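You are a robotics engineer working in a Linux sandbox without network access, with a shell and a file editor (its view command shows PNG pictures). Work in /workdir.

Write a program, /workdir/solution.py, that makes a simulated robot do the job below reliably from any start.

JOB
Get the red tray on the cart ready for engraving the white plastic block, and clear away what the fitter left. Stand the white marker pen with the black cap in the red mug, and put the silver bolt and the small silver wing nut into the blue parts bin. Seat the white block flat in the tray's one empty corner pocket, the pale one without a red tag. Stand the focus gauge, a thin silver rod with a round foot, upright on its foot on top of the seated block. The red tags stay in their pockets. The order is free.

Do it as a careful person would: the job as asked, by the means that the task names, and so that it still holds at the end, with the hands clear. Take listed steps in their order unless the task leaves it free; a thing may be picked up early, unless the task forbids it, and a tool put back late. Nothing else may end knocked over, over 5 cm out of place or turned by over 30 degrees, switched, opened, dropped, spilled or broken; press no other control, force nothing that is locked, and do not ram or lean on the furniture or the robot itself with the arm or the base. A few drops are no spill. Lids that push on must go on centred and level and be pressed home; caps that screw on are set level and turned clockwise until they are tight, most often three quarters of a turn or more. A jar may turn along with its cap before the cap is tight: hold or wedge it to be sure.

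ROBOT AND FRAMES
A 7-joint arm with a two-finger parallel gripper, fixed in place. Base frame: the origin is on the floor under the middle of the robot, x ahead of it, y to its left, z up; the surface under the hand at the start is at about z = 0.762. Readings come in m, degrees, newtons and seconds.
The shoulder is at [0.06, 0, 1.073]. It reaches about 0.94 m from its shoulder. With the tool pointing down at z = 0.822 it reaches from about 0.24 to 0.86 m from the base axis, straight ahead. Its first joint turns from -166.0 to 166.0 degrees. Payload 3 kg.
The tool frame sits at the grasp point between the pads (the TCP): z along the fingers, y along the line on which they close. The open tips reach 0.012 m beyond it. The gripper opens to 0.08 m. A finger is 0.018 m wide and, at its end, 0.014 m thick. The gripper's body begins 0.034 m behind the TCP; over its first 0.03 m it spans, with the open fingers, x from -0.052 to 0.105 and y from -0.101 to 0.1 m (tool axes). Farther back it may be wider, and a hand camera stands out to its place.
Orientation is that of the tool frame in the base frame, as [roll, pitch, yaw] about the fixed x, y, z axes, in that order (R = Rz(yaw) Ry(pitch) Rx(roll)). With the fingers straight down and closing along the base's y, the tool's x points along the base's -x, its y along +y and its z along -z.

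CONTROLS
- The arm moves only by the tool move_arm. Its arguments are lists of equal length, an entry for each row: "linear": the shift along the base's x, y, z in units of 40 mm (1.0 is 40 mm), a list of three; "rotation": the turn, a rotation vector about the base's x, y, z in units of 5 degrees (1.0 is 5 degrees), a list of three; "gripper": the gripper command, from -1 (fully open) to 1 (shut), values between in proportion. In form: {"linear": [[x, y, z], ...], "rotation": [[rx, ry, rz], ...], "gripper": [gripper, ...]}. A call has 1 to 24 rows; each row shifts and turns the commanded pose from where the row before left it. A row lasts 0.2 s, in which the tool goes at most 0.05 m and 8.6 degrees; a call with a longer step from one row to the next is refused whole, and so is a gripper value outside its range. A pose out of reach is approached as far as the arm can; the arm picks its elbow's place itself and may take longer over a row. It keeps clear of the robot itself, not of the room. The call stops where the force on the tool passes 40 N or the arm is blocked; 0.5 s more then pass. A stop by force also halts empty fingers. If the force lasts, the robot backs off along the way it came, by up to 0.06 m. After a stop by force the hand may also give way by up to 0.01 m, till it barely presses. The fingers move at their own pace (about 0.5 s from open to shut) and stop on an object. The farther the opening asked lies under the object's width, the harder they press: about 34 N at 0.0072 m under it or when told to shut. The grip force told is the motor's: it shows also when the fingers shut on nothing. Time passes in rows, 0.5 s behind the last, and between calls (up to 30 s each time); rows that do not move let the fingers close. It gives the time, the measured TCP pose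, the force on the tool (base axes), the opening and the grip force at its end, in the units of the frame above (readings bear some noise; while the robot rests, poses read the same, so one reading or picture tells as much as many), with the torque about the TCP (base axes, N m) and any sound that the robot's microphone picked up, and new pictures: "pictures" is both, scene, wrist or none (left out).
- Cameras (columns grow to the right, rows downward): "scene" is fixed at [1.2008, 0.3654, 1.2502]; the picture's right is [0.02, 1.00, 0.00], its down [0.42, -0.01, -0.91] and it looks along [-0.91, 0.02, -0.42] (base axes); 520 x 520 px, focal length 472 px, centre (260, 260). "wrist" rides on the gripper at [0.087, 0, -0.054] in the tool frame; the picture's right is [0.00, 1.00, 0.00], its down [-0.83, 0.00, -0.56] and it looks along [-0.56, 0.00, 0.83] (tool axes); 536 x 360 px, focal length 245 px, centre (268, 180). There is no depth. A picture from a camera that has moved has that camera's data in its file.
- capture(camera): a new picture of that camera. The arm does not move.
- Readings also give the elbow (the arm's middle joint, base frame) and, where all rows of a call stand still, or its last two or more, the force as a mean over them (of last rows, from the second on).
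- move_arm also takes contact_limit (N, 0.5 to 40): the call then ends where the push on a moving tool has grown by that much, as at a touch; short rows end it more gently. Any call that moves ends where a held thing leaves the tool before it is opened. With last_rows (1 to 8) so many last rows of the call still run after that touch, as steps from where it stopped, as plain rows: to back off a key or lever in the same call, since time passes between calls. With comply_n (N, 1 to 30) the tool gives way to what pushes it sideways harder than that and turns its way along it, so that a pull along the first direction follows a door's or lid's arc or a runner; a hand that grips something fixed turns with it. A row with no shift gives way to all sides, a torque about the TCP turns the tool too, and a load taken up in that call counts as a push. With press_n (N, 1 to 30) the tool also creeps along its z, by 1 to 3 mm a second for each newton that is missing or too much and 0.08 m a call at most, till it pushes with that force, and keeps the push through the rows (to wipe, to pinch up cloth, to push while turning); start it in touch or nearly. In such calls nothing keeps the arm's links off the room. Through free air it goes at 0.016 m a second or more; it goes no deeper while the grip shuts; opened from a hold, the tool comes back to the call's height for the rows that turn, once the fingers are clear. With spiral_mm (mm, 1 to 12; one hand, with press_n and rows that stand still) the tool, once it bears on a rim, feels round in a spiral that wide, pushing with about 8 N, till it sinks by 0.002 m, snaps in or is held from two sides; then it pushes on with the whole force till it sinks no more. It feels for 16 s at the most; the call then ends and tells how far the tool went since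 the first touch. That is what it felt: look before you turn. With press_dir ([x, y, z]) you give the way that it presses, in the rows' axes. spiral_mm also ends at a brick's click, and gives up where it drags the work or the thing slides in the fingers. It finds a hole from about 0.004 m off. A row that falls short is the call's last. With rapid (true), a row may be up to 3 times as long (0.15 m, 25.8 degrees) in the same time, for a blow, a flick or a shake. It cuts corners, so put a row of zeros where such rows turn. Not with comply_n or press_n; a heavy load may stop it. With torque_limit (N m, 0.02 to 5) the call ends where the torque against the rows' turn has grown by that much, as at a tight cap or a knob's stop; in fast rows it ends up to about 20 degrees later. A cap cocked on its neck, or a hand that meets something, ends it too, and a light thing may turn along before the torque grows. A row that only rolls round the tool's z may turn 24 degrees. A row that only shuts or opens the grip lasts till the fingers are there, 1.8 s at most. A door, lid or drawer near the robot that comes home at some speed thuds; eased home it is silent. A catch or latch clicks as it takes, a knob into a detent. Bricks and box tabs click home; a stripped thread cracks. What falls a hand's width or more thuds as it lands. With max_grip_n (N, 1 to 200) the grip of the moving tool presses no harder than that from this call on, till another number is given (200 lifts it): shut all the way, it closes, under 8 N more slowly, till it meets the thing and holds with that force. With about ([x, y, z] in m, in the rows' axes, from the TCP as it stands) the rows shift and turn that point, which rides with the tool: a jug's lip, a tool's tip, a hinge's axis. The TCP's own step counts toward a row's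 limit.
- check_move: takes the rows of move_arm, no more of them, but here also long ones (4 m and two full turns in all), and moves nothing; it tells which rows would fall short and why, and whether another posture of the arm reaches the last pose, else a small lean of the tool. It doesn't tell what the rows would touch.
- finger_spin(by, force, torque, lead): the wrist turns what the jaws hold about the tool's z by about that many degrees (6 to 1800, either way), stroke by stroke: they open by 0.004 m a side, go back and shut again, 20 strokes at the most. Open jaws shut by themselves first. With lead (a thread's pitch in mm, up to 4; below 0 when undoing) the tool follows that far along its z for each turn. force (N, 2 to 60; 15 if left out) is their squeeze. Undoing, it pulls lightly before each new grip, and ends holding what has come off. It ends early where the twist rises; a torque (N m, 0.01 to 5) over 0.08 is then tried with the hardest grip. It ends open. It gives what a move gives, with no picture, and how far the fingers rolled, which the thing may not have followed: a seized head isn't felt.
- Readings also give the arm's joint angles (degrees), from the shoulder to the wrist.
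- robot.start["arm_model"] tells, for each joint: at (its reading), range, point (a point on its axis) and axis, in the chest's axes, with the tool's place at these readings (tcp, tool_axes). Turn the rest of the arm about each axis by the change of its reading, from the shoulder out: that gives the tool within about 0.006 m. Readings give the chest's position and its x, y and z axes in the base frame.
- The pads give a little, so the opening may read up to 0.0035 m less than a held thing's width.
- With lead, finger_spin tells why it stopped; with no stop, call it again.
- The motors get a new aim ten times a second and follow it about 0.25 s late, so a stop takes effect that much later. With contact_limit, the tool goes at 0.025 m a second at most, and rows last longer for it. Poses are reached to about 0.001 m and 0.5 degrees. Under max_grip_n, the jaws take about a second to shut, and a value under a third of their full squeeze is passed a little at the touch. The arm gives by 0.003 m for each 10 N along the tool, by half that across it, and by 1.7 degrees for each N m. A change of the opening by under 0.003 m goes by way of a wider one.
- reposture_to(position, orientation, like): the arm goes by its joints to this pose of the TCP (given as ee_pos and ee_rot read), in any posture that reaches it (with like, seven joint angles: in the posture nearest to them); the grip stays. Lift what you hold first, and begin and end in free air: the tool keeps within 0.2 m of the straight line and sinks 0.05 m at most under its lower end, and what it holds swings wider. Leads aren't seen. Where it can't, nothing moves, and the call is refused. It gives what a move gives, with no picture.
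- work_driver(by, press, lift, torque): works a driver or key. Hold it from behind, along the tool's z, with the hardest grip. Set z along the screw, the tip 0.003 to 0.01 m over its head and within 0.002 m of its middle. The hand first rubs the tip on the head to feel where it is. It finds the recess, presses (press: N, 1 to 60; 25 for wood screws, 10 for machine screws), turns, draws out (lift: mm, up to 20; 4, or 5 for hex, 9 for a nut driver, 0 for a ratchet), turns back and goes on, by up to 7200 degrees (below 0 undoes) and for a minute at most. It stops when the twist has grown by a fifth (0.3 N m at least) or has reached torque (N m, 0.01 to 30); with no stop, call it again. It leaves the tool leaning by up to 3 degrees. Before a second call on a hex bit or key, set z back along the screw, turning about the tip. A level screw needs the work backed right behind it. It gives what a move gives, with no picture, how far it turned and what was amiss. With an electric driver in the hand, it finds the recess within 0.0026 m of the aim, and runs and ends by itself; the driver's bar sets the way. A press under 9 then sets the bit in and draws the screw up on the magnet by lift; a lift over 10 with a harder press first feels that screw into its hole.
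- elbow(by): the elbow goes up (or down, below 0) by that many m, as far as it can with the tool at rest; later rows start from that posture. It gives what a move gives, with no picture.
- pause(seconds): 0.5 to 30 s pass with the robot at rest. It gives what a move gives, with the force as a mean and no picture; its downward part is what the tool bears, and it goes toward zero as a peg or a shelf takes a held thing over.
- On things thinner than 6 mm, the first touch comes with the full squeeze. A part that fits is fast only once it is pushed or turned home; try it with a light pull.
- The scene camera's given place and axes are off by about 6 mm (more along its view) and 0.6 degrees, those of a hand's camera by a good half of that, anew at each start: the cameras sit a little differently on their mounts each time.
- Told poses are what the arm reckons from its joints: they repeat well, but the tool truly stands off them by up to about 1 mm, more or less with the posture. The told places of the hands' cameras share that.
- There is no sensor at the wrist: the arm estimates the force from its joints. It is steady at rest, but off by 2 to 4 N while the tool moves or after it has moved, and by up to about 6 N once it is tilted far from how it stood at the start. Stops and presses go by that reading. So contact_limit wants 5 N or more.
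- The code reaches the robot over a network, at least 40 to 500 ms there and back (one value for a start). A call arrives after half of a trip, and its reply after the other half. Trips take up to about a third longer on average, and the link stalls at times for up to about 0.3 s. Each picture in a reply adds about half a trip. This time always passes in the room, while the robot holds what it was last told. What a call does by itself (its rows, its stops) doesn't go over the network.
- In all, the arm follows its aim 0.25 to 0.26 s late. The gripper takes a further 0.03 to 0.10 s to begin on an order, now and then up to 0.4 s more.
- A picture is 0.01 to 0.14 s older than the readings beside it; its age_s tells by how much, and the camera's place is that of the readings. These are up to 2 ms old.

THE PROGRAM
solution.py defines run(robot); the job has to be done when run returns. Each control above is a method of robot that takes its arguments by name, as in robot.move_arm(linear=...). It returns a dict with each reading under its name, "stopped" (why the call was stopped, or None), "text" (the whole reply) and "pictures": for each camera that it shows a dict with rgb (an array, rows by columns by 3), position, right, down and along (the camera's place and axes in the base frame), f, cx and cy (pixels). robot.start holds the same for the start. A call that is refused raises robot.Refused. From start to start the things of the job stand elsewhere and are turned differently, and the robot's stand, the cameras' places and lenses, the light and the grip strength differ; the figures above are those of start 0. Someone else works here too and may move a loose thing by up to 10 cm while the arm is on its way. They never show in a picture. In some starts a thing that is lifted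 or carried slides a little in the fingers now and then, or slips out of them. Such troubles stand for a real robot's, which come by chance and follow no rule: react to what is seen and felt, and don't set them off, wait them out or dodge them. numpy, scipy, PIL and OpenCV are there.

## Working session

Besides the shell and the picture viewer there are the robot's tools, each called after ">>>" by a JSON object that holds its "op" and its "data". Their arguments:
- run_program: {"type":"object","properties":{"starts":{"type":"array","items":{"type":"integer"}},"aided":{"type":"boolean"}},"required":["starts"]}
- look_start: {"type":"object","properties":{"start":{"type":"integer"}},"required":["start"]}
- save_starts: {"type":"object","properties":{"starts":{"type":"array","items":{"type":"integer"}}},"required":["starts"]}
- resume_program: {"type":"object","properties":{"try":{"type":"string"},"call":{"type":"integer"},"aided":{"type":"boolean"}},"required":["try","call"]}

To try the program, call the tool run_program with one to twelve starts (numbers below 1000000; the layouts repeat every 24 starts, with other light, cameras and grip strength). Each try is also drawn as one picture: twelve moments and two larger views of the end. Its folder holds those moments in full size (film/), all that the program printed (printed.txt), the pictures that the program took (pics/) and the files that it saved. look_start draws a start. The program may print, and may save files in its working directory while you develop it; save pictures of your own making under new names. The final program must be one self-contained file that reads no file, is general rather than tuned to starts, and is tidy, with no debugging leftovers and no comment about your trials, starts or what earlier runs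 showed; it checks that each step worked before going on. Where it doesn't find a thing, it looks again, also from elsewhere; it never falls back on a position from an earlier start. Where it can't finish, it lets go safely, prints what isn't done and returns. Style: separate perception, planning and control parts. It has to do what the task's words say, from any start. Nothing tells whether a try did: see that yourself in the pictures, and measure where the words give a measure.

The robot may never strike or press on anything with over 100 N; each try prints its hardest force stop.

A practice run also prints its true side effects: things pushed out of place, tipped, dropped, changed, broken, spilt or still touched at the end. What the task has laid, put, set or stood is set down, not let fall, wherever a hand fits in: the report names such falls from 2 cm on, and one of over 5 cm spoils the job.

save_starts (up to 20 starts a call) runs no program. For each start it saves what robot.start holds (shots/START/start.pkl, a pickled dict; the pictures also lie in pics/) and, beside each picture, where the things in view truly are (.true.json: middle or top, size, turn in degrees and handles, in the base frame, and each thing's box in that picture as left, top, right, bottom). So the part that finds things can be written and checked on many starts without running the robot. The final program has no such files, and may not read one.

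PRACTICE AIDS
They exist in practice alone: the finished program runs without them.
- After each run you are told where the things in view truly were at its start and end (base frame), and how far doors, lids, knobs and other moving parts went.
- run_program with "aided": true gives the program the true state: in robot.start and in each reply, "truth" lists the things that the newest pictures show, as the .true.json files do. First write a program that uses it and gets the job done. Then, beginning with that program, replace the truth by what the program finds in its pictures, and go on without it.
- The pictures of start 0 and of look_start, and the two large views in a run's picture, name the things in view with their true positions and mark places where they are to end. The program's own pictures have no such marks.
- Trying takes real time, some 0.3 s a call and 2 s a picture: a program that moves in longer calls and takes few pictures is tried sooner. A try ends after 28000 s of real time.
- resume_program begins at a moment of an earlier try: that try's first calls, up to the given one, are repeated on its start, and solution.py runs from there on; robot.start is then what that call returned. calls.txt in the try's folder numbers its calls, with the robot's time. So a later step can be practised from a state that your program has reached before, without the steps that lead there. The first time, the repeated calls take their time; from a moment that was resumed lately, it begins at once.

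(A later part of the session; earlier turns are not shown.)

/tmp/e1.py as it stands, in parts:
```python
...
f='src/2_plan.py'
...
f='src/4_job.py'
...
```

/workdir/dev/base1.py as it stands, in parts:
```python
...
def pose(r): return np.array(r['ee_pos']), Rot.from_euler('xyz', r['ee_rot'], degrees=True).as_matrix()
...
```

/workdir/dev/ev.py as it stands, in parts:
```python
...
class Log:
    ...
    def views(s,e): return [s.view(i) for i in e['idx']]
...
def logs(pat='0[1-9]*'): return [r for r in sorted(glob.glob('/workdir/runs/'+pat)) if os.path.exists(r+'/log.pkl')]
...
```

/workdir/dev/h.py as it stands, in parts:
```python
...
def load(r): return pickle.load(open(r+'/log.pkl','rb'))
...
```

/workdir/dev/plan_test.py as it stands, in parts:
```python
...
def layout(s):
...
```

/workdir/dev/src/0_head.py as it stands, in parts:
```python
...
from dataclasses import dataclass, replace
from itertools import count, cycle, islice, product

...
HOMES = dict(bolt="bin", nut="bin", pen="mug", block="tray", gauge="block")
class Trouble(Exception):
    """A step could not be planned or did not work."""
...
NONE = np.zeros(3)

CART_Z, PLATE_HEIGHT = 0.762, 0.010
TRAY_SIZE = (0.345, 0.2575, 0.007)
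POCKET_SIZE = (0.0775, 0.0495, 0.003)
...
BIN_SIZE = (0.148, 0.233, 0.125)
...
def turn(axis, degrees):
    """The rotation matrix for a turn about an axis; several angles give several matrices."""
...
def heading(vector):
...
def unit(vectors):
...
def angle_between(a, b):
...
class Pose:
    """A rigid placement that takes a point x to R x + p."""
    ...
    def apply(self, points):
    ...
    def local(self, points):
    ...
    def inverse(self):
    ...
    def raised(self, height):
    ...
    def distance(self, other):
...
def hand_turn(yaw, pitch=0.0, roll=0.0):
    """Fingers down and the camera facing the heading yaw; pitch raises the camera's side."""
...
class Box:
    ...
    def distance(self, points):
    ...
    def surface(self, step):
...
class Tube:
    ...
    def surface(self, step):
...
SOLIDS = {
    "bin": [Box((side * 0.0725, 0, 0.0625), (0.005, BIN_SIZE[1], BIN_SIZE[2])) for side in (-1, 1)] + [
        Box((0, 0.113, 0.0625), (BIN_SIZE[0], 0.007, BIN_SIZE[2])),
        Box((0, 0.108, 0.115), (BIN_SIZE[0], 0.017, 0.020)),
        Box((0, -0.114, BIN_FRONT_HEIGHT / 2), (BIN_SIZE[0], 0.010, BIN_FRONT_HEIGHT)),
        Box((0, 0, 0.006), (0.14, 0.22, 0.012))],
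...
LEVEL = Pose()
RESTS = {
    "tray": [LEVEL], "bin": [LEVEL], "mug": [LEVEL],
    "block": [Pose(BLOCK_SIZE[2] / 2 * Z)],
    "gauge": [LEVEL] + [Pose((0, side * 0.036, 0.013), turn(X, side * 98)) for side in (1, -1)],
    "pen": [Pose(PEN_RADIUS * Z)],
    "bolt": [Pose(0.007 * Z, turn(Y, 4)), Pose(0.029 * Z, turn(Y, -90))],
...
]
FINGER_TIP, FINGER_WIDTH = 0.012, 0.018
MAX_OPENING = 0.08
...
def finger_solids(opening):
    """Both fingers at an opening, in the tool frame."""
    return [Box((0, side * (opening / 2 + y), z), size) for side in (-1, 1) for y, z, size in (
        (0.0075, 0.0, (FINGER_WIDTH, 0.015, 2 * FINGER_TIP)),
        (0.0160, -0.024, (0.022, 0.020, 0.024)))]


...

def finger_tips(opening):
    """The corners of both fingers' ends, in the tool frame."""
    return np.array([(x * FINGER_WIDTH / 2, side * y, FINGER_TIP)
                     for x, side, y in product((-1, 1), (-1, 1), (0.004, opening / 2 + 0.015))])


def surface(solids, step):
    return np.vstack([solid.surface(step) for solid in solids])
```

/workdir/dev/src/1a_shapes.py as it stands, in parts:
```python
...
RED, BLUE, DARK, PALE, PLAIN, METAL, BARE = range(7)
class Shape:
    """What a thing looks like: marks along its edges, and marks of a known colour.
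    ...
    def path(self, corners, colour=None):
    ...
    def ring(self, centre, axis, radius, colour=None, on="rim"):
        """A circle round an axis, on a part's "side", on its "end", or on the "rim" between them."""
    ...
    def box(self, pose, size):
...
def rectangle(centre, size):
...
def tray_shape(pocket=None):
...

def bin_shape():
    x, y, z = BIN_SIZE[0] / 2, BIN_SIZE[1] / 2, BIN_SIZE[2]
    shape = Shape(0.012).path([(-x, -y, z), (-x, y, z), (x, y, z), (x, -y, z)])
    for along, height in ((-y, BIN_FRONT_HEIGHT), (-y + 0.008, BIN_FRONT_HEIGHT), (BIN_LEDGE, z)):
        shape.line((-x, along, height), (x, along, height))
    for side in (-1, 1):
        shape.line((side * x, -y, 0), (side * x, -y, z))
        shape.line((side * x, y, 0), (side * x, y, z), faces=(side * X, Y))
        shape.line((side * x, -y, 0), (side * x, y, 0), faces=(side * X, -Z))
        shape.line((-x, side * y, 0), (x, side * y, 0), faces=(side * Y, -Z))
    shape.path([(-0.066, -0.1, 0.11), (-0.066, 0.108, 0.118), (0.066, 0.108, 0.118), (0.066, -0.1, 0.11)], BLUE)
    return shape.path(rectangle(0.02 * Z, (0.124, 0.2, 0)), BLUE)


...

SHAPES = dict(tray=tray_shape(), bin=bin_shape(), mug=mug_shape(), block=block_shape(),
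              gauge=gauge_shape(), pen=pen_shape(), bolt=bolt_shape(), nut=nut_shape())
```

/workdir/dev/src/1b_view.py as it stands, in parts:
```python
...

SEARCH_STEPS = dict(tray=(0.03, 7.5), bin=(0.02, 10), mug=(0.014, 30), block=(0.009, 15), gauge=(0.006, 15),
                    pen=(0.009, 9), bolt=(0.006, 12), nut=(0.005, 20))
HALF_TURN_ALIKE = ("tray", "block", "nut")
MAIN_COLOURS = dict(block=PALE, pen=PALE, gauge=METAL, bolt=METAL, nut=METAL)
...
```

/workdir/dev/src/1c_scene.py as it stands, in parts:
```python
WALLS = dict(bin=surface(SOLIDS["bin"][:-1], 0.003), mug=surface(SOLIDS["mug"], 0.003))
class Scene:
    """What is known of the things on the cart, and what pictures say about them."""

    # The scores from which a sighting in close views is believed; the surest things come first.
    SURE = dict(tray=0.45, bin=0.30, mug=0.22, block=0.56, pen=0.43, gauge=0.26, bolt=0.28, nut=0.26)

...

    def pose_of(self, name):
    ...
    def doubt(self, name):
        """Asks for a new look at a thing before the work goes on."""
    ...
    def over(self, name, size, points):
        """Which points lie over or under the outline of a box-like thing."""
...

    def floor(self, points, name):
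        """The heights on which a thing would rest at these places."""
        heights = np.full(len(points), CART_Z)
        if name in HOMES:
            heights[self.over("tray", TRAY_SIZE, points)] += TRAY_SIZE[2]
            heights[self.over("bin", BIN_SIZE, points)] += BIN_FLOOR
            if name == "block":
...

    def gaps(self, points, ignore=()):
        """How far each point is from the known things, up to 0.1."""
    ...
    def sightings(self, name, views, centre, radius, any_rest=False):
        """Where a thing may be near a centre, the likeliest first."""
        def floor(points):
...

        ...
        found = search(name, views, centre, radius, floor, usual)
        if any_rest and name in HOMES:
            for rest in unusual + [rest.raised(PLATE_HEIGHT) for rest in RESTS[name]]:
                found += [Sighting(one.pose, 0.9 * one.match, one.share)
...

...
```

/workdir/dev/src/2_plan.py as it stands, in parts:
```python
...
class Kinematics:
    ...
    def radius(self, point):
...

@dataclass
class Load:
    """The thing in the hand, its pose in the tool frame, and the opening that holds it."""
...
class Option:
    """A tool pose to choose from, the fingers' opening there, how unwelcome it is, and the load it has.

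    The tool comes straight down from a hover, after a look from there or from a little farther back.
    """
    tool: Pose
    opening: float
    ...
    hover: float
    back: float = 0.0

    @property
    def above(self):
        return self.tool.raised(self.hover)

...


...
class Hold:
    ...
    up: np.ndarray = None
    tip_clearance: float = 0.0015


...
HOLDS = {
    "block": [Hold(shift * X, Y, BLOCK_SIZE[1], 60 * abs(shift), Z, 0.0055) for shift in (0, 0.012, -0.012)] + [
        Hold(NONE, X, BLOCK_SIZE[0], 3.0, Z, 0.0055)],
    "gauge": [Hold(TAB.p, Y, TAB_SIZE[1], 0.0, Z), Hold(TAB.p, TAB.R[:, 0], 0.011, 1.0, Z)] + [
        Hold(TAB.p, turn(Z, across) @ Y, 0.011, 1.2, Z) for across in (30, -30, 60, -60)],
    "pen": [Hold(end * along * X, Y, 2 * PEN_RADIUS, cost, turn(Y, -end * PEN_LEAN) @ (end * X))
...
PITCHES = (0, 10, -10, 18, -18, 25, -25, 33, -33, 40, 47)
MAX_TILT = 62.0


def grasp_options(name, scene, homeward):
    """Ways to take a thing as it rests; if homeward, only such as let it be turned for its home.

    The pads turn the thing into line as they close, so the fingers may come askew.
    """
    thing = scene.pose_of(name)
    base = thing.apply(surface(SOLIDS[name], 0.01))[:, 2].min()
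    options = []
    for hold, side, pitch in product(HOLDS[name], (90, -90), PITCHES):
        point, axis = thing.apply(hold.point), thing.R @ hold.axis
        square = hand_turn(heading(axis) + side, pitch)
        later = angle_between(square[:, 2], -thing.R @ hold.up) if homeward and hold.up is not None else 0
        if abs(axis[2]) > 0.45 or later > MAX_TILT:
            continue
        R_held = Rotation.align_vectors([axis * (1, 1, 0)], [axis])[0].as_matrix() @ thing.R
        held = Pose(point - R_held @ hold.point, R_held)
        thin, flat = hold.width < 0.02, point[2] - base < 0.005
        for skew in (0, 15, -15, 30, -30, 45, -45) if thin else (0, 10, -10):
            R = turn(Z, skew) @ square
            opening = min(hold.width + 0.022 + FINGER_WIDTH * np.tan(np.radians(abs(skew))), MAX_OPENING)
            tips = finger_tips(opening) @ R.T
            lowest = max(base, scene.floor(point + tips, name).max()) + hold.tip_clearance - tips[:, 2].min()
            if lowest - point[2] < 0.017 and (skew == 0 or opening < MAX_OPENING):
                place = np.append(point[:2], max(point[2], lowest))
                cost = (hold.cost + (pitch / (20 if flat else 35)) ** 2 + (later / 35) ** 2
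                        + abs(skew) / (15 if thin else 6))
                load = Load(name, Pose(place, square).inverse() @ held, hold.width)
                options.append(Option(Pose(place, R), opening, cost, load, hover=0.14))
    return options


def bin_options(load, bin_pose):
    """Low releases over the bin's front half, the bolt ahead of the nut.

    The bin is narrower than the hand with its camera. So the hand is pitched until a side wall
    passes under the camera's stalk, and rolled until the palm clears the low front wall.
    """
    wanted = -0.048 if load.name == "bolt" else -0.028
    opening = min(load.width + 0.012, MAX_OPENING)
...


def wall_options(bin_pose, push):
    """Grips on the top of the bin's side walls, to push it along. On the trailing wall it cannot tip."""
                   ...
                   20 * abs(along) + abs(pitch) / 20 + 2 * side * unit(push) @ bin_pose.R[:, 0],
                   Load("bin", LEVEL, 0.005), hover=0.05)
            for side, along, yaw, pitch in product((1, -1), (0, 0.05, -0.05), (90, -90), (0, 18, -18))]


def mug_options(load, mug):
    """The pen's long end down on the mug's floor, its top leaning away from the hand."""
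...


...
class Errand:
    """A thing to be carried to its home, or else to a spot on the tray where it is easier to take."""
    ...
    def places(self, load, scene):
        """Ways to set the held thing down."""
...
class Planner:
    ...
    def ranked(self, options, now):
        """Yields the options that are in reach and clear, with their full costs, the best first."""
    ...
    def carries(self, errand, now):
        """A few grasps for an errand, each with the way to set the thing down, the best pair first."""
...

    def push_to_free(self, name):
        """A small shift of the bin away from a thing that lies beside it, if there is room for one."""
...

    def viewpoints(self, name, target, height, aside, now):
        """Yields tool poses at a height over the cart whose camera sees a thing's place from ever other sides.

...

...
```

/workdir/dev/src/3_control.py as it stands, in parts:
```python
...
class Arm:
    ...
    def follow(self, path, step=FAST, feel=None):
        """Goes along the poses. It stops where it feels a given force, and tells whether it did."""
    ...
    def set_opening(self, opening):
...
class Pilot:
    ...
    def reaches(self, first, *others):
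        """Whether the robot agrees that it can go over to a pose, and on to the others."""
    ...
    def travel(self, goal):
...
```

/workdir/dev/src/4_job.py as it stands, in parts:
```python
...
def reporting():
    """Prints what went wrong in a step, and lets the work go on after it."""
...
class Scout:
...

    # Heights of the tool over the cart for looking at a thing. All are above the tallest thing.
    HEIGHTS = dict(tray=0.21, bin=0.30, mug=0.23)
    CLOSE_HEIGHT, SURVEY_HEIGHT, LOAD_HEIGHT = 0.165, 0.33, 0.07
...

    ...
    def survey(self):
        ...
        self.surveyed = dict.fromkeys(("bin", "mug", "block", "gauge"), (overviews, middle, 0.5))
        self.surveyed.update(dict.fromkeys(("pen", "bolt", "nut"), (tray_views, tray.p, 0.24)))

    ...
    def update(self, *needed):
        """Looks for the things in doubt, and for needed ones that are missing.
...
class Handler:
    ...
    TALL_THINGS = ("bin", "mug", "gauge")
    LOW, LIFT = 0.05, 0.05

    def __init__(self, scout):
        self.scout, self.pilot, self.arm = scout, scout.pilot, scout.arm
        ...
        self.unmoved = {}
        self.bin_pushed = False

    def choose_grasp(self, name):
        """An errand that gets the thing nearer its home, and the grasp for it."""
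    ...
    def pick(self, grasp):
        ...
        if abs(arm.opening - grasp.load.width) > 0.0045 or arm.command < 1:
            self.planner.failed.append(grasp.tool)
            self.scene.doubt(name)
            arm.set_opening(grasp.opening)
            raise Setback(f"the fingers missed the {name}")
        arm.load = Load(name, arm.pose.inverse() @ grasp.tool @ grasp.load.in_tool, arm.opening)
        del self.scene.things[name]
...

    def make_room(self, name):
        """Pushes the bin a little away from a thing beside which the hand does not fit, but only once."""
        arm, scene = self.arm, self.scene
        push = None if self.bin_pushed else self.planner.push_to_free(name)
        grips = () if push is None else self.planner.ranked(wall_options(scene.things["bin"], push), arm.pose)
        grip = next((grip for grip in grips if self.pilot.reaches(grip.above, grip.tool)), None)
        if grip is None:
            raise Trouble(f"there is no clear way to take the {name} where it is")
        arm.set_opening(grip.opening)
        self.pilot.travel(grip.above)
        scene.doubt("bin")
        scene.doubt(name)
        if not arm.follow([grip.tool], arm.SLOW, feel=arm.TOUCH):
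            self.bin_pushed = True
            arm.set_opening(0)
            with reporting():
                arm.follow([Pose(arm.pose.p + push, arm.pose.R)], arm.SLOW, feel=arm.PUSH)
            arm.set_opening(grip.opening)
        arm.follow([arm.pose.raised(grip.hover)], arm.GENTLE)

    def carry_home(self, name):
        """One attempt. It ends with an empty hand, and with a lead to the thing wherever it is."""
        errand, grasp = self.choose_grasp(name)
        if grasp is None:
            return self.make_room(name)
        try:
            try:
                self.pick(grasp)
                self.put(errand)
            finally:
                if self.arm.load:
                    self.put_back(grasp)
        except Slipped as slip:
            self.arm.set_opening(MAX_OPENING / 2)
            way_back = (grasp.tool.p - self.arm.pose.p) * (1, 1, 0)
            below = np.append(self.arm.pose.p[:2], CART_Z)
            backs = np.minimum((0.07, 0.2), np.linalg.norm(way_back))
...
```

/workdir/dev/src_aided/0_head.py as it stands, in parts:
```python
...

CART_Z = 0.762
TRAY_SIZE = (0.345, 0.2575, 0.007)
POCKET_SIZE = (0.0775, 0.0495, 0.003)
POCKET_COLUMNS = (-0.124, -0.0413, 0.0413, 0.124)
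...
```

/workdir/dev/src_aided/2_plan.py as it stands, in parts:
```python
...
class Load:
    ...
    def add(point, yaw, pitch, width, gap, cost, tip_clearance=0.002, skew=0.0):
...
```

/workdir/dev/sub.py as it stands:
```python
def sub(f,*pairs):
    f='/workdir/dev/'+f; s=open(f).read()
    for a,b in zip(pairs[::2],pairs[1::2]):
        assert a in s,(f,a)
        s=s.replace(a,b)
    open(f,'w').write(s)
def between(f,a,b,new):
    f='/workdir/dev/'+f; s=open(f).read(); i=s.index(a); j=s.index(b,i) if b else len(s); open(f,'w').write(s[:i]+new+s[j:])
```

View /workdir/dev/a.png

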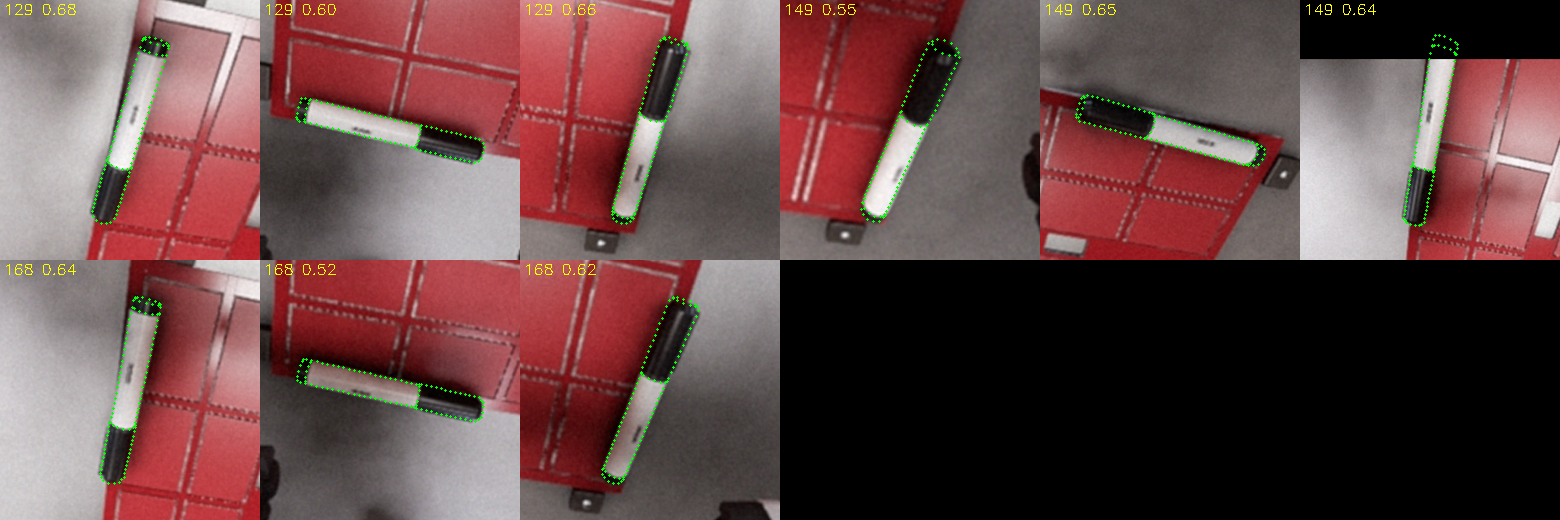

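```bash
cd /workdir/dev; cp -r src src_018; cat > t.py <<'EOF'
from sub import *
sub('src/0_head.py',
'CART_Z, PLATE_HEIGHT = 0.762, 0.010\n','CART_Z = 0.762\nPLATE_SIZE = (0.23, 0.23, 0.0165)\n',
'"tray": [LEVEL], "bin"','"tray": [LEVEL], "plate": [LEVEL], "bin"',
'FINGER_TIP, FINGER_WIDTH = 0.012, 0.018','FINGER_TIP, FINGER_WIDTH, FINGER_THICKNESS = 0.012, 0.018, 0.015',
'(0.0075, 0.0, (FINGER_WIDTH, 0.015, 2 * FINGER_TIP))','(FINGER_THICKNESS / 2, 0.0, (FINGER_WIDTH, FINGER_THICKNESS, 2 * FINGER_TIP))',
'from itertools import','from functools import cache\nfrom itertools import')
between('src/0_head.py','def finger_tips',None,'''def surface(solids, step):
    return np.vstack([solid.surface(step) for solid in solids])


@cache
def closing_fingers(opening, width):
    """Points on both fingers on their way from an opening to a thing's width, in the tool frame."""
    return surface(finger_solids(opening) + finger_solids(width), 0.005)
''')
sub('src/1a_shapes.py','def bin_shape():','''def plate_shape():
    """The metal plate that is screwed to the cart. It is no part of the job, but things roll against it."""
    top = PLATE_SIZE[2] * Z
    shape = Shape(0.01).box(Pose(top / 2), PLATE_SIZE).path(rectangle(top, (0.17, 0.17, 0)), PALE)
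    for screw in rectangle(top, (0.194, 0.194, 0))[1:]:
        shape.ring(screw, Z, 0.0068)
    for hole in top + turn(Z, np.arange(0, 360, 60)) @ (0.075, 0, 0):
        shape.ring(hole, Z, 0.0043)
    return shape


def bin_shape():''','dict(tray=tray_shape(), bin=','dict(tray=tray_shape(), plate=plate_shape(), bin=')
sub('src/1b_view.py','''SEARCH_STEPS = dict(tray=(0.03, 7.5), bin=(0.02, 10), mug=(0.014, 30), block=(0.009, 15), gauge=(0.006, 15),
                    pen=''','''SEARCH_STEPS = dict(tray=(0.03, 7.5), plate=(0.016, 7.5), bin=(0.02, 10), mug=(0.014, 30), block=(0.009, 15),
                    gauge=(0.006, 15), pen=''','("tray", "block", "nut")','("tray", "plate", "block", "nut")')
sub('src/1c_scene.py','mug=0.22, block','mug=0.22, plate=0.35, block',
'''    def floor(self, points, name):
        """The heights on which a thing would rest at these places."""
        heights = np.full(len(points), CART_Z)
        if name in HOMES:
            heights[self.over("tray", TRAY_SIZE, points)] += TRAY_SIZE[2]
''','''    def floor(self, points, name, margin=0.0):
        """The heights on which a thing would rest at these places, with tray and plate wider by a margin."""
        heights = np.full(len(points), CART_Z)
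        if name in HOMES:
            for slab, size in (("tray", TRAY_SIZE), ("plate", PLATE_SIZE)):
                heights[self.over(slab, np.add(size, 2 * margin), points)] += size[2]
''','for rest in unusual + [rest.raised(PLATE_HEIGHT) for rest in RESTS[name]]:','for rest in unusual:',
'''        if any_rest and name in HOMES:
            for rest in unusual:''','''        if any_rest:
            for rest in unusual:''')
sub('src/2_plan.py',
'''    The tool comes straight down from a hover, after a look from there or from a little farther back.
''','''    The tool comes straight down from a hover, after a look from there or from a little farther back.
    With a push, it goes on by that shift.
''','''    back: float = 0.0

''','''    back: float = 0.0
    push: np.ndarray = None

''',
'    tip_clearance: float = 0.0015\n','    tip_clearance: float = TIP_CLEARANCE\n',
'''@dataclass
class Load:''','''TIP_CLEARANCE = 0.0015


@dataclass
class Load:''',
'''    The pads turn the thing into line as they close, so the fingers may come askew.
''','''    The pads turn the thing into line as they close, so the fingers may come askew. Beside a step they may
    end a little short of the thing's middle.
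''',
'''            tips = finger_tips(opening) @ R.T
            lowest = max(base, scene.floor(point + tips, name).max()) + hold.tip_clearance - tips[:, 2].min()
            if lowest - point[2] < 0.017 and (skew == 0 or opening < MAX_OPENING):
                place = np.append(point[:2], max(point[2], lowest))
                cost = (hold.cost + (pitch / (20 if flat else 35)) ** 2 + (later / 35) ** 2
                        + abs(skew) / (15 if thin else 6))
''','''            fingers = closing_fingers(opening, hold.width) @ R.T
            floors = np.maximum(base + hold.tip_clearance, scene.floor(point + fingers, name, 0.002) + TIP_CLEARANCE)
            place = np.append(point[:2], max(point[2], (floors - fingers[:, 2]).max()))
            short = max(place[2] + fingers[:, 2].min() - point[2] + 0.001, 0)
            if short < 0.0045 and (skew == 0 or opening < MAX_OPENING):
                cost = (hold.cost + (pitch / (20 if flat else 35)) ** 2 + (later / 35) ** 2
                        + abs(skew) / (15 if thin else 6) + short / 0.001)
''',
'''                   Load("bin", LEVEL, 0.005), hover=0.05)
''','''                   Load("bin", LEVEL, 0.005), hover=0.05, push=push)
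''',
'''def mug_options(''','''def sweep_options(name, scene):
    """Pushes with the shut fingers that take a thing along the plate's side, out past a corner."""
    plate, half, options = scene.things.get("plate"), PLATE_SIZE[0] / 2, []
    body = scene.pose_of(name).apply(surface(SOLIDS[name], 0.01))
    for side, way, yaw in product(range(0, 360, 90), (1, -1), range(0, 360, 90)) if plate else ():
        edge = plate @ Pose(NONE, turn(Z, side)) @ Pose(half * X)
        out, ahead, _ = edge.local(body).T * [[1], [way], [1]]
        if -0.01 < out.min() < 0.025 and abs(ahead).min() < half:
            across, along = np.roll((FINGER_WIDTH / 2, FINGER_THICKNESS), yaw // 90)
            start = ahead.min() - along - 0.006
            tool = edge @ Pose((across + 0.003, way * start, FINGER_TIP + 0.002), hand_turn(yaw))
            options.append(Option(tool, 0.0, 10 * (half - start), Load(name, LEVEL, 0.0), hover=0.06,
                                  push=way * (half - start) * edge.R[:, 1]))
    return options


def mug_options(''')
between('src/2_plan.py','    def push_to_free','    def viewpoints','''    def sweeps(self, name, now):
        """Yields pushes that free a thing from the plate's side, with room for hand and thing all the way."""
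        thing = self.scene.pose_of(name)
        for option in self.ranked(sweep_options(name, self.scene), now):
            shifts = [Pose(share * option.push) for share in (0.25, 0.5, 0.75, 1.0)]
            way = [replace(option, tool=shift @ option.tool) for shift in shifts]
            body = np.vstack([(shift @ thing).apply(surface(SOLIDS[name], 0.01)) for shift in shifts])
            if len(list(self.ranked(way, now))) == len(way) and self.scene.gaps(body, (name,)).min() > 0:
                yield option

    def bin_pushes(self, name, now):
        """Yields small pushes of the bin away from a thing that lies beside it, if there is room for them."""
        scene = self.scene
        bin_pose, half = scene.pose_of("bin"), np.divide(BIN_SIZE, 2)
        beside = bin_pose.local(scene.pose_of(name).p) * (1, 1, 0)
        away = bin_pose.R @ (np.clip(beside, -half, half) - beside)
        inside = [other for other, pose in scene.things.items() if scene.over("bin", BIN_SIZE, pose.p)]
        for askew in (0, 30, -30) if name not in inside and np.linalg.norm(away) < 0.09 else ():
            push = turn(Z, askew) @ unit(away) * self.BIN_PUSH
            walls = bin_pose.apply(WALLS["bin"]) + push
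            if (scene.gaps(walls, (name, *inside)).min() > self.MIN_CLEARANCE
                    and not scene.over("plate", PLATE_SIZE, walls).any()):
                yield from self.ranked(wall_options(bin_pose, push), now)

''')
sub('src/4_job.py','HEIGHTS = dict(tray=0.21, bin','HEIGHTS = dict(tray=0.21, plate=0.23, bin',
'''        self.surveyed.update(''','''        self.surveyed["plate"] = (overviews + tray_views, middle, 0.7)
        self.surveyed.update(''')
between('src/4_job.py','    def make_room','        try:\n            try:\n                self.pick','''    def make_room(self, name):
        """Frees a thing beside which the hand does not fit, and tells whether there was a way to try.

        It sweeps the thing off the plate's side, or pushes the bin a little away from it, but that only once.
        """
        arm, planner = self.arm, self.planner
        options = chain(planner.sweeps(name, arm.pose), () if self.bin_pushed else planner.bin_pushes(name, arm.pose))
        for option in islice(options, 12):
            end = Pose(option.push) @ option.tool
            if self.pilot.reaches(option.above, option.tool, end):
                break
        else:
            return False
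        arm.set_opening(option.opening)
        self.pilot.travel(option.above)
        self.scene.doubt(option.load.name)
        self.scene.doubt(name)
        planner.failed.append(option.tool)
        if not arm.follow([option.tool], arm.SLOW, feel=arm.TOUCH):
            self.bin_pushed |= option.load.name == "bin"
            arm.set_opening(0)
            with reporting():
                arm.follow([end], arm.SLOW, feel=arm.PUSH)
            arm.set_opening(option.opening)
        arm.follow([arm.pose.raised(option.hover)], arm.GENTLE)
        return True

    def carry_home(self, name):
        """One attempt. It ends with an empty hand, and with a lead to the thing wherever it is."""
        errand, grasp = self.choose_grasp(name)
        if (grasp is None or self.misses[name] >= self.PATIENCE) and self.make_room(name):
            self.misses[name] = 0
            return
        if grasp is None:
            raise Trouble(f"there is no clear way to take the {name} where it is")
''')
sub('src/4_job.py','''    LOW, LIFT = 0.05, 0.05
''','''    LOW, LIFT = 0.05, 0.05
    PATIENCE = 3
''','''        self.bin_pushed = False
''','''        self.misses = dict.fromkeys(HOMES, 0)
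        self.bin_pushed = False
''','''            self.planner.failed.append(grasp.tool)
            self.scene.doubt(name)
            arm.set_opening(grasp.opening)
''','''            self.planner.failed.append(grasp.tool)
            self.misses[name] += 1
            self.scene.doubt(name)
            arm.set_opening(grasp.opening)
''')
sub('src/0_head.py','from itertools import count','from itertools import chain, count')
EOF
python t.py && sh build.sh final; grep -n "finger_tips\|PLATE_HEIGHT\|push_to_free" src/*.py *.py | grep -v "^final\|^t.py"; cat plan_test.py | head -40; cat drop_test.py
```

```text
ok 1790
hook_push.py:5:        print('\npush',s.handler.planner.push_to_free('nut'),end=' ')
from h import *
import json
from itertools import islice
def layout(s):
    d=pickle.load(open(f'/workdir/shots/{s}/start.pkl','rb'))
    T=truths(sum((json.load(open(f'/workdir/shots/{s}/pics/000_{c}.true.json'))['things'] for c in('scene','wrist')),[]))
    S=Scene(); S.things['tray']=true_tray(T.pop('pocket')); S.corner=(.124,-.094)
    for n,x in T.items(): S.things[n]=true_pose(n,x)
    return d,S,Planner(Kinematics(d),S)
HOV=dict(bin=0.17, mug=0.125, tray=0.035, block=0.035)
def plan(P,n,now):
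    for k,e in enumerate(P.errands(n,now)):
        c=P.carries(e,now)
        if c: return (*c[0],k)
    return None,None,-1
tl=lambda o:np.degrees(np.arcsin(o.tool.R[2,0]))
if __name__=='__main__':
  for s in range(int(sys.argv[1]),24,2):
    d,S,P=layout(s); now=Pose(d['ee_pos'],hand_turn(0)); t0=time.time(); line=f'{s:2d}'
    for n in HOMES:
        g,p,k=plan(P,n,now)
        if g:
            line+=f' | {n} k{k} w{g.load.width*1000:.0f} o{g.opening*1000:.0f} x{g.load.in_tool.inverse().p[0]*1000:.0f} t{tl(g):.0f}>{tl(p):.0f} z{p.tool.p[2]:.3f}'
            S.things[n]=p.tool@g.load.in_tool
            if not S.is_home(n): line+=' NOTHOME'
            if HOMES[n]=='bin': del S.things[n]
        else: line+=f' | {n} NONE'
    print(line,f'{time.time()-t0:.1f}s')
from plan_test import *
rng=np.random.default_rng(1)
for n,ri in eval(sys.argv[1]):
    res=[]; t0=time.time()
    for s in list(range(24))*2:
        d,S,P=layout(s); now=Pose(d['ee_pos'],hand_turn(0))
        for m in HOMES:
            if m==n: break
            if m=='block': S.things[m]=S.pocket.raised(.0075)
            else: del S.things[m]
        a=S.things.pop(n).p; b=S.pocket.p if n in('block','gauge') else S.things[HOMES[n]].p
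        while 1:
            p=a+(b-a)*rng.random()+rng.normal(0,.02,3); p[2]=S.floor(p[None],n)[0]
            pose=Pose(p,turn(Z,rng.random()*360))@RESTS[n][ri]
            if S.gaps(pose.apply(surface(SOLIDS[n],.005))).min()>0.001 and not S.over('bin',BIN_SIZE,p) and not S.over('block',BLOCK_SIZE,p) and np.hypot(*(p-S.things['mug'].p)[:2])>.04: break
        S.things[n]=pose
        g,pl,k=plan(P,n,now)
        near=min((S.gaps(pose.p[None],[o for o in S.things if o!=m])[0],m) for m in S.things if m!=n)
        res.append(g is not None)
        if not g: print('  ',n,s,'k',k,near[1],round(near[0],3),'r',round(P.kinematics.radius(p),2))
        elif n=='gauge': print(f'[{k} {tl(g):.0f}>{tl(pl):.0f}]',end='')
    print(n,ri,np.mean(res).round(2),round((time.time()-t0)/len(res),1),flush=True)
```

```bash
cd /workdir/dev; export OMP_NUM_THREADS=1 OPENBLAS_NUM_THREADS=1; cat > t_plate.py <<'EOF'
from ev import *
import h
from multiprocessing import Pool
for a in sys.argv[1:]: exec(a,vars(h))
def job(r):
    L=Log(r); E=[e for e in L.events if e['kind']=='inspect' and 'mug' in e['things']][0]; S=L.scene(E); T=S.things['tray']
    tr=[e for e in L.events if e['kind']=='tray'][0]; V=L.views(tr)
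    if S.corner[0]<0: T=T@Pose(NONE,turn(Z,180))
    P=T@Pose((.492,-.027,0),turn(Z,-3.6)); sh=np.array((.06,0,CART_Z)); mid=sh+.45*unit((T.p-sh)*(1,1,0))
    t0=time.time(); F=S.sightings('plate',V,mid,.7)
    return f"{L.name[1:3]}s{L.name.split('start')[1]} r{np.hypot(*(P.p-sh)[:2]):.2f} "+' '.join(f'{f.score:.2f}/{f.share:.1f}/{f.pose.distance(P)*1000:.0f}' for f in F)+f' {time.time()-t0:.0f}s'
if __name__=='__main__':
    with Pool(2) as p:
        for x in p.imap(job,logs('01[67]*')): print(x,flush=True)
EOF
timeout 570 python t_plate.py
```

```text
16s38 r0.78 0.51/0.7/0 0.41/0.6/1 0.41/0.6/1 0.17/0.7/26 7s
16s39 r0.84 0.41/0.5/1 0.36/0.4/1 0.17/0.6/632 0.16/0.6/632 7s
16s40 r0.82 0.36/0.4/0 0.28/0.4/1 0.27/0.4/1 0.11/0.4/84 7s
16s41 r0.82 0.34/0.5/0 0.28/0.4/1 0.17/0.6/618 0.15/0.5/625 7s
16s44 r0.80 0.39/0.6/0 0.32/0.6/1 0.32/0.6/1 0.14/0.6/466 7s
16s45 r0.78 0.54/0.7/1 0.46/0.7/1 0.46/0.7/1 0.13/0.8/780 7s
16s47 r0.86 0.29/0.4/1 0.23/0.3/1 0.23/0.3/1 0.18/0.7/626 7s
16s48 r0.84 0.44/0.5/1 0.37/0.5/1 0.18/0.6/20 0.15/0.9/772 7s
16s59 r0.82 0.40/0.5/0 0.34/0.5/1 0.15/0.4/478 0.15/0.5/624 7s
16s70 r0.87 0.33/0.4/1 0.28/0.4/1 0.19/0.4/9 0.16/0.6/650 7s
17s24 r0.84 0.37/0.5/1 0.33/0.5/1 0.15/0.8/772 0.15/0.8/772 7s
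17s49 r0.82 0.41/0.5/0 0.34/0.5/0 0.16/0.6/618 0.14/0.5/625 7s
17s50 r0.82 0.31/0.4/1 0.27/0.4/1 0.19/1.0/1007 0.17/1.0/1007 7s
17s51 r0.84 0.41/0.5/1 0.35/0.5/1 0.17/0.8/773 0.15/0.6/632 7s
17s52 r0.80 0.45/0.6/1 0.37/0.6/1 0.37/0.6/1 0.16/0.7/28 7s
17s53 r0.84 0.45/0.6/1 0.41/0.6/1 0.17/0.6/19 0.15/0.6/19 7s
17s54 r0.87 0.32/0.4/1 0.28/0.4/1 0.28/0.4/1 0.12/0.4/29 7s
17s55 r0.84 0.39/0.5/0 0.33/0.5/1 0.15/0.5/14 0.14/0.6/630 7s
17s56 r0.84 0.41/0.5/1 0.35/0.5/1 0.16/0.9/772 0.16/0.9/772 6s
17s57 r0.91 0.32/0.3/0 0.27/0.3/0 0.19/0.9/612 0.17/0.9/612 7s
17s58 r0.84 0.32/0.4/1 0.25/0.4/1 0.24/0.4/1 0.18/0.8/770 6s
17s60 r0.83 0.43/0.6/1 0.35/0.5/1 0.35/0.5/1 0.17/0.5/651 7s
```

```bash
cd /workdir/dev; export OMP_NUM_THREADS=1 OPENBLAS_NUM_THREADS=1; sed -i 's/plate=0.35/plate=0.28/' src/1c_scene.py; python - <<'EOF'
from sub import *
sub('plan_test.py',"    for n,x in T.items()","    S.things['plate']=S.things['tray']@Pose((.492,-.027,0),turn(Z,-3.6))\n    for n,x in T.items()")
EOF
cat > plate_test.py <<'EOF'
from plan_test import *
from collections import Counter
import h
for a in sys.argv[3:]: exec(a,vars(h))
rng=np.random.default_rng(int(sys.argv[2]))
for n,ri in eval(sys.argv[1]):
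    res=Counter(); t0=time.time()
    for s in list(range(24))*2:
        d,S,P=layout(s); now=Pose(d['ee_pos'],hand_turn(0))
        if 'bin' not in S.things: continue
        S.things.pop(n,None)
        while 1:
            side=rng.choice((180,270)); edge=S.things['plate']@Pose(NONE,turn(Z,side))@Pose(.115*X)
            yaw=rng.choice((90,270))+rng.normal(0,25)
            q=Pose(NONE,turn(Z,yaw))@RESTS[n][ri]; gap=rng.choice((0,rng.random()*.02))
            x=gap-q.apply(surface(SOLIDS[n],.005))[:,0].min(); y=rng.uniform(-.115,.115); pose=edge@Pose((x,y,0))@q
            if S.gaps(pose.apply(surface(SOLIDS[n],.005))).min()>0.001: break
        S.things[n]=pose
        c=P.carries(Errand(n),now); sw=next(P.sweeps(n,now),None)
        key=('grasp' if c else '-')+('+sweep' if sw else '')
        res[key]+=1
        if key=='-': print('  ',n,s,'side',side,f'y{y:.2f} yaw{yaw:.0f} gap{gap*1000:.0f} bin',round(S.gaps(pose.p[None],[o for o in S.things if o!='bin'])[0],3),'r',round(P.kinematics.radius(pose.p),2),'push',next(P.bin_pushes(n,now),None) is not None)
    print(n,ri,dict(res),round((time.time()-t0)/48,1),flush=True)
EOF
(timeout 560 python plate_test.py "[('bolt',0),('nut',0)]" 1 > o0.txt &  timeout 560 python plate_test.py "[('nut',1),('nut',2),('nut',5)]" 2 > o1.txt; wait); cat o0.txt o1.txt
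```

```text
   bolt 0 side 180 y-0.04 yaw291 gap3 bin 0.1 r 0.82 push False
   bolt 1 side 270 y0.01 yaw257 gap0 bin 0.064 r 0.71 push True
   bolt 3 side 180 y-0.02 yaw105 gap0 bin 0.1 r 0.81 push False
   bolt 9 side 180 y0.08 yaw253 gap5 bin 0.1 r 0.77 push False
   bolt 10 side 270 y0.07 yaw272 gap0 bin 0.081 r 0.78 push True
   bolt 18 side 180 y-0.10 yaw95 gap4 bin 0.1 r 0.9 push False
   bolt 19 side 270 y-0.04 yaw254 gap8 bin 0.012 r 0.66 push True
   bolt 23 side 270 y-0.07 yaw120 gap11 bin 0.025 r 0.7 push True
   bolt 2 side 180 y0.08 yaw102 gap0 bin 0.049 r 0.7 push True
   bolt 9 side 270 y-0.05 yaw241 gap0 bin 0.054 r 0.78 push True
   bolt 10 side 270 y0.08 yaw247 gap8 bin 0.08 r 0.77 push True
   bolt 17 side 180 y0.07 yaw112 gap0 bin 0.08 r 0.71 push True
   bolt 22 side 270 y0.06 yaw58 gap0 bin 0.052 r 0.8 push True
   bolt 23 side 270 y-0.07 yaw74 gap1 bin 0.037 r 0.71 push True
bolt 0 {'-': 14, 'grasp': 17, '-+sweep': 3, 'grasp+sweep': 14} 1.9
   nut 0 side 180 y-0.08 yaw241 gap0 bin 0.1 r 0.86 push False
   nut 7 side 180 y-0.07 yaw89 gap0 bin 0.1 r 0.85 push False
   nut 8 side 180 y-0.04 yaw68 gap0 bin 0.1 r 0.83 push False
   nut 9 side 270 y0.11 yaw68 gap0 bin 0.1 r 0.89 push False
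   nut 15 side 270 y0.10 yaw73 gap0 bin 0.053 r 0.79 push True
   nut 17 side 180 y-0.10 yaw266 gap17 bin 0.1 r 0.87 push False
   nut 20 side 180 y-0.11 yaw81 gap3 bin 0.1 r 0.85 push False
   nut 7 side 180 y-0.07 yaw91 gap14 bin 0.1 r 0.85 push False
   nut 9 side 180 y0.10 yaw123 gap7 bin 0.089 r 0.75 push True
   nut 10 side 270 y-0.03 yaw295 gap4 bin 0.041 r 0.72 push True
   nut 16 side 180 y-0.11 yaw50 gap3 bin 0.1 r 0.87 push False
nut 0 {'-': 11, 'grasp': 25, 'grasp+sweep': 12} 1.7
   nut 17 side 270 y-0.11 yaw314 gap0 bin 0.028 r 0.66 push True
   nut 22 side 270 y-0.05 yaw73 gap0 bin 0.073 r 0.73 push True
   nut 8 side 180 y-0.09 yaw95 gap9 bin 0.1 r 0.87 push False
   nut 9 side 270 y0.03 yaw68 gap5 bin 0.049 r 0.82 push True
   nut 15 side 270 y0.10 yaw68 gap10 bin 0.037 r 0.76 push True
   nut 16 side 180 y-0.10 yaw273 gap0 bin 0.1 r 0.85 push False
nut 1 {'grasp+sweep': 19, 'grasp': 23, '-': 6} 1.4
   nut 2 side 180 y-0.10 yaw78 gap0 bin 0.1 r 0.87 push False
   nut 3 side 180 y-0.08 yaw45 gap0 bin 0.1 r 0.87 push False
   nut 4 side 270 y0.01 yaw161 gap0 bin 0.06 r 0.69 push True
   nut 9 side 180 y-0.04 yaw60 gap6 bin 0.1 r 0.88 push False
   nut 10 side 180 y-0.10 yaw136 gap4 bin 0.1 r 0.88 push False
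   nut 16 side 180 y0.05 yaw23 gap1 bin 0.1 r 0.72 push False
   nut 17 side 180 y-0.08 yaw246 gap0 bin 0.1 r 0.84 push False
   nut 19 side 180 y0.10 yaw222 gap18 bin 0.02 r 0.63 push True
   nut 23 side 270 y-0.06 yaw239 gap7 bin 0.032 r 0.7 push True
   nut 9 side 270 y-0.06 yaw78 gap18 bin 0.038 r 0.75 push True
   nut 15 side 270 y0.05 yaw297 gap20 bin 0.035 r 0.74 push True
nut 2 {'grasp': 17, '-': 11, 'grasp+sweep': 20} 1.5
   nut 1 side 180 y0.07 yaw64 gap0 bin 0.076 r 0.71 push True
   nut 2 side 270 y0.05 yaw260 gap0 bin 0.022 r 0.73 push True
   nut 3 side 270 y-0.07 yaw65 gap0 bin 0.078 r 0.69 push True
   nut 4 side 180 y-0.10 yaw306 gap0 bin 0.1 r 0.82 push False
   nut 9 side 270 y0.00 yaw291 gap18 bin 0.039 r 0.8 push True
   nut 10 side 180 y-0.08 yaw70 gap0 bin 0.1 r 0.87 push False
   nut 14 side 180 y-0.10 yaw264 gap0 bin 0.1 r 0.8 push False
   nut 15 side 270 y0.09 yaw81 gap0 bin 0.054 r 0.78 push True
   nut 16 side 180 y-0.02 yaw79 gap0 bin 0.1 r 0.79 push False
   nut 17 side 180 y0.08 yaw260 gap0 bin 0.069 r 0.69 push True
   nut 19 side 180 y-0.04 yaw277 gap0 bin 0.1 r 0.77 push False
   nut 22 side 270 y0.10 yaw265 gap4 bin 0.094 r 0.83 push False
   nut 23 side 270 y0.10 yaw266 gap0 bin 0.1 r 0.81 push False
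   nut 0 side 180 y-0.10 yaw39 gap0 bin 0.1 r 0.89 push False
   nut 1 side 180 y0.11 yaw273 gap1 bin 0.038 r 0.66 push True
   nut 2 side 180 y0.05 yaw284 gap0 bin 0.071 r 0.72 push True
   nut 5 side 180 y-0.05 yaw266 gap15 bin 0.1 r 0.82 push False
   nut 6 side 180 y-0.06 yaw256 gap7 bin 0.1 r 0.85 push False
   nut 9 side 270 y0.01 yaw286 gap19 bin 0.039 r 0.81 push True
   nut 15 side 270 y0.01 yaw239 gap14 bin 0.054 r 0.72 push True
   nut 17 side 270 y0.09 yaw259 gap0 bin 0.055 r 0.76 push True
   nut 19 side 180 y0.01 yaw261 gap11 bin 0.1 r 0.72 push False
   nut 20 side 180 y-0.02 yaw90 gap5 bin 0.1 r 0.76 push False
   nut 22 side 180 y-0.07 yaw273 gap11 bin 0.1 r 0.85 push False
   nut 23 side 270 y-0.06 yaw314 gap0 bin 0.049 r 0.72 push True
nut 5 {'grasp+sweep': 10, '-': 25, '-+sweep': 7, 'grasp': 6} 0.7
```

```bash
cd /workdir/dev; export OMP_NUM_THREADS=1 OPENBLAS_NUM_THREADS=1; cat > t.py <<'EOF'
from sub import *
between('src/2_plan.py','def grasp_options','def bin_options','''def grasp_options(name, scene, homeward):
    """Ways to take a thing as it rests; if homeward, only such as let it be turned for its home.

    The pads turn the thing into line as they close, so the fingers may come askew. Beside a step they
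    may open less, hold off their middle, or end a little short of the thing's middle.
    """
    thing = scene.pose_of(name)
    base = thing.apply(surface(SOLIDS[name], 0.01))[:, 2].min()
    options = []
    for hold, side, pitch in product(HOLDS[name], (90, -90), PITCHES):
        point, axis = thing.apply(hold.point), thing.R @ hold.axis
        square = hand_turn(heading(axis) + side, pitch)
        later = angle_between(square[:, 2], -thing.R @ hold.up) if homeward and hold.up is not None else 0
        if abs(axis[2]) > 0.45 or later > MAX_TILT:
            continue
        R_held = Rotation.align_vectors([axis * (1, 1, 0)], [axis])[0].as_matrix() @ thing.R
        held = Pose(point - R_held @ hold.point, R_held)
        thin, flat = hold.width < 0.02, point[2] - base < 0.005
        cost = hold.cost + (pitch / (20 if flat else 35)) ** 2 + (later / 35) ** 2
        for skew in (0, 15, -15, 30, -30, 45, -45) if thin else (0, 10, -10):
            R = turn(Z, skew) @ square
            for play, aside, awkward in FITS:
                opening = min(hold.width + play + FINGER_WIDTH * np.tan(np.radians(abs(skew))), MAX_OPENING)
                fingers = closing_fingers(opening, hold.width) @ R.T
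                place = point + aside * np.cross(Z, R[:, 1])
                floors = scene.floor(place + fingers, name, 0.002) + TIP_CLEARANCE
                place[2] = max(place[2], (np.maximum(floors, base + hold.tip_clearance) - fingers[:, 2]).max())
                short = max(place[2] + fingers[:, 2].min() - point[2] + 0.001, 0)
                if short < 0.0045 and (skew == 0 or opening < MAX_OPENING):
                    awkward += abs(skew) / (15 if thin else 6) + short / 0.001
                    load = Load(name, Pose(place, square).inverse() @ held, hold.width)
                    options.append(Option(Pose(place, R), opening, cost + awkward, load, hover=0.14))
                if floors.max() < base + 0.005:
                    break
    return options


''')
sub('src/2_plan.py','MAX_TILT = 62.0\n','''MAX_TILT = 62.0

# How the open fingers fit round a thing: their play, their shift along the pads, and the cost of that.
FITS = ((0.022, 0.0, 0.0), (0.010, 0.0, 1.0), (0.010, 0.006, 2.0), (0.010, -0.006, 2.0))
''')
between('src/2_plan.py','def sweep_options','def mug_options','''def sweep_options(name, scene):
    """Pushes with the shut fingers that take a thing along the plate's side, best out past a corner."""
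    plate, half, options = scene.things.get("plate"), PLATE_SIZE[0] / 2, []
    body = scene.pose_of(name).apply(surface(SOLIDS[name], 0.01))
    for side in range(0, 360, 90) if plate else ():
        edge = plate @ Pose(NONE, turn(Z, side)) @ Pose(half * X)
        out, along, _ = edge.local(body).T
        if not -0.01 < out.min() < 0.025 or abs(along).min() > half:
            continue
        for way, yaw, lean, sway in product((1, -1), range(0, 360, 90), (0, 20, -20, 35, -35), (0, 15, -15)):
            R = turn(X, lean) @ turn(Y, sway) @ hand_turn(yaw)
            fingers = closing_fingers(0.0, 0.0) @ R.T
            height = 0.002 - fingers[:, 2].min()
            low = fingers[height + fingers[:, 2] < PLATE_SIZE[2] + 0.004]
            start = (way * along).min() - 0.006
            tool = edge @ Pose((0.003 - low[:, 0].min(), way * (start - (way * low[:, 1]).max()), height), R)
            for length, cost in ((half - start, 10 * (half - start)), (0.04, 4)):
                options.append(Option(tool, 0.0, cost + abs(lean) / 25 + abs(sway) / 10, Load(name, LEVEL, 0.0),
                                      hover=0.06, push=way * length * edge.R[:, 1]))
    return options


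''')
EOF
python t.py; sed -i "s/^        res\[key\]+=1/        res[key+('s' if sw and np.linalg.norm(sw.push)<.0401 else '')]+=1/" plate_test.py
(timeout 560 python plate_test.py "[('bolt',0),('nut',0)]" 1 > o0.txt &  timeout 560 python plate_test.py "[('nut',2),('nut',5)]" 2 > o1.txt; wait); cat o0.txt o1.txt
```

```text
   bolt 19 side 270 y-0.04 yaw254 gap8 bin 0.012 r 0.66 push True
   bolt 22 side 270 y0.06 yaw58 gap0 bin 0.052 r 0.8 push True
bolt 0 {'grasp+sweeps': 11, '-+sweeps': 4, 'grasp+sweep': 31, '-': 2} 3.8
   nut 9 side 270 y0.11 yaw68 gap0 bin 0.1 r 0.89 push False
nut 0 {'-+sweep': 2, 'grasp+sweeps': 13, 'grasp+sweep': 26, '-+sweeps': 2, '-': 1, 'grasp': 4} 2.6
   nut 17 side 270 y-0.11 yaw314 gap0 bin 0.029 r 0.67 push True
   nut 9 side 270 y0.03 yaw68 gap5 bin 0.049 r 0.82 push True
   nut 15 side 270 y0.10 yaw68 gap10 bin 0.038 r 0.76 push True
nut 2 {'grasp+sweep': 30, 'grasp+sweeps': 10, '-': 3, '-+sweeps': 2, 'grasp': 3} 2.4
   nut 9 side 180 y-0.04 yaw60 gap6 bin 0.1 r 0.89 push False
   nut 23 side 270 y-0.06 yaw239 gap7 bin 0.043 r 0.72 push True
   nut 2 side 270 y0.05 yaw93 gap0 bin 0.018 r 0.72 push True
   nut 9 side 270 y0.10 yaw62 gap18 bin 0.08 r 0.86 push True
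   nut 10 side 270 y-0.06 yaw78 gap18 bin 0.033 r 0.68 push True
   nut 22 side 270 y0.08 yaw263 gap0 bin 0.076 r 0.82 push True
nut 5 {'grasp+sweep': 21, 'grasp+sweeps': 7, '-+sweeps': 3, '-+sweep': 8, '-': 6, 'grasp': 3} 2.0
```

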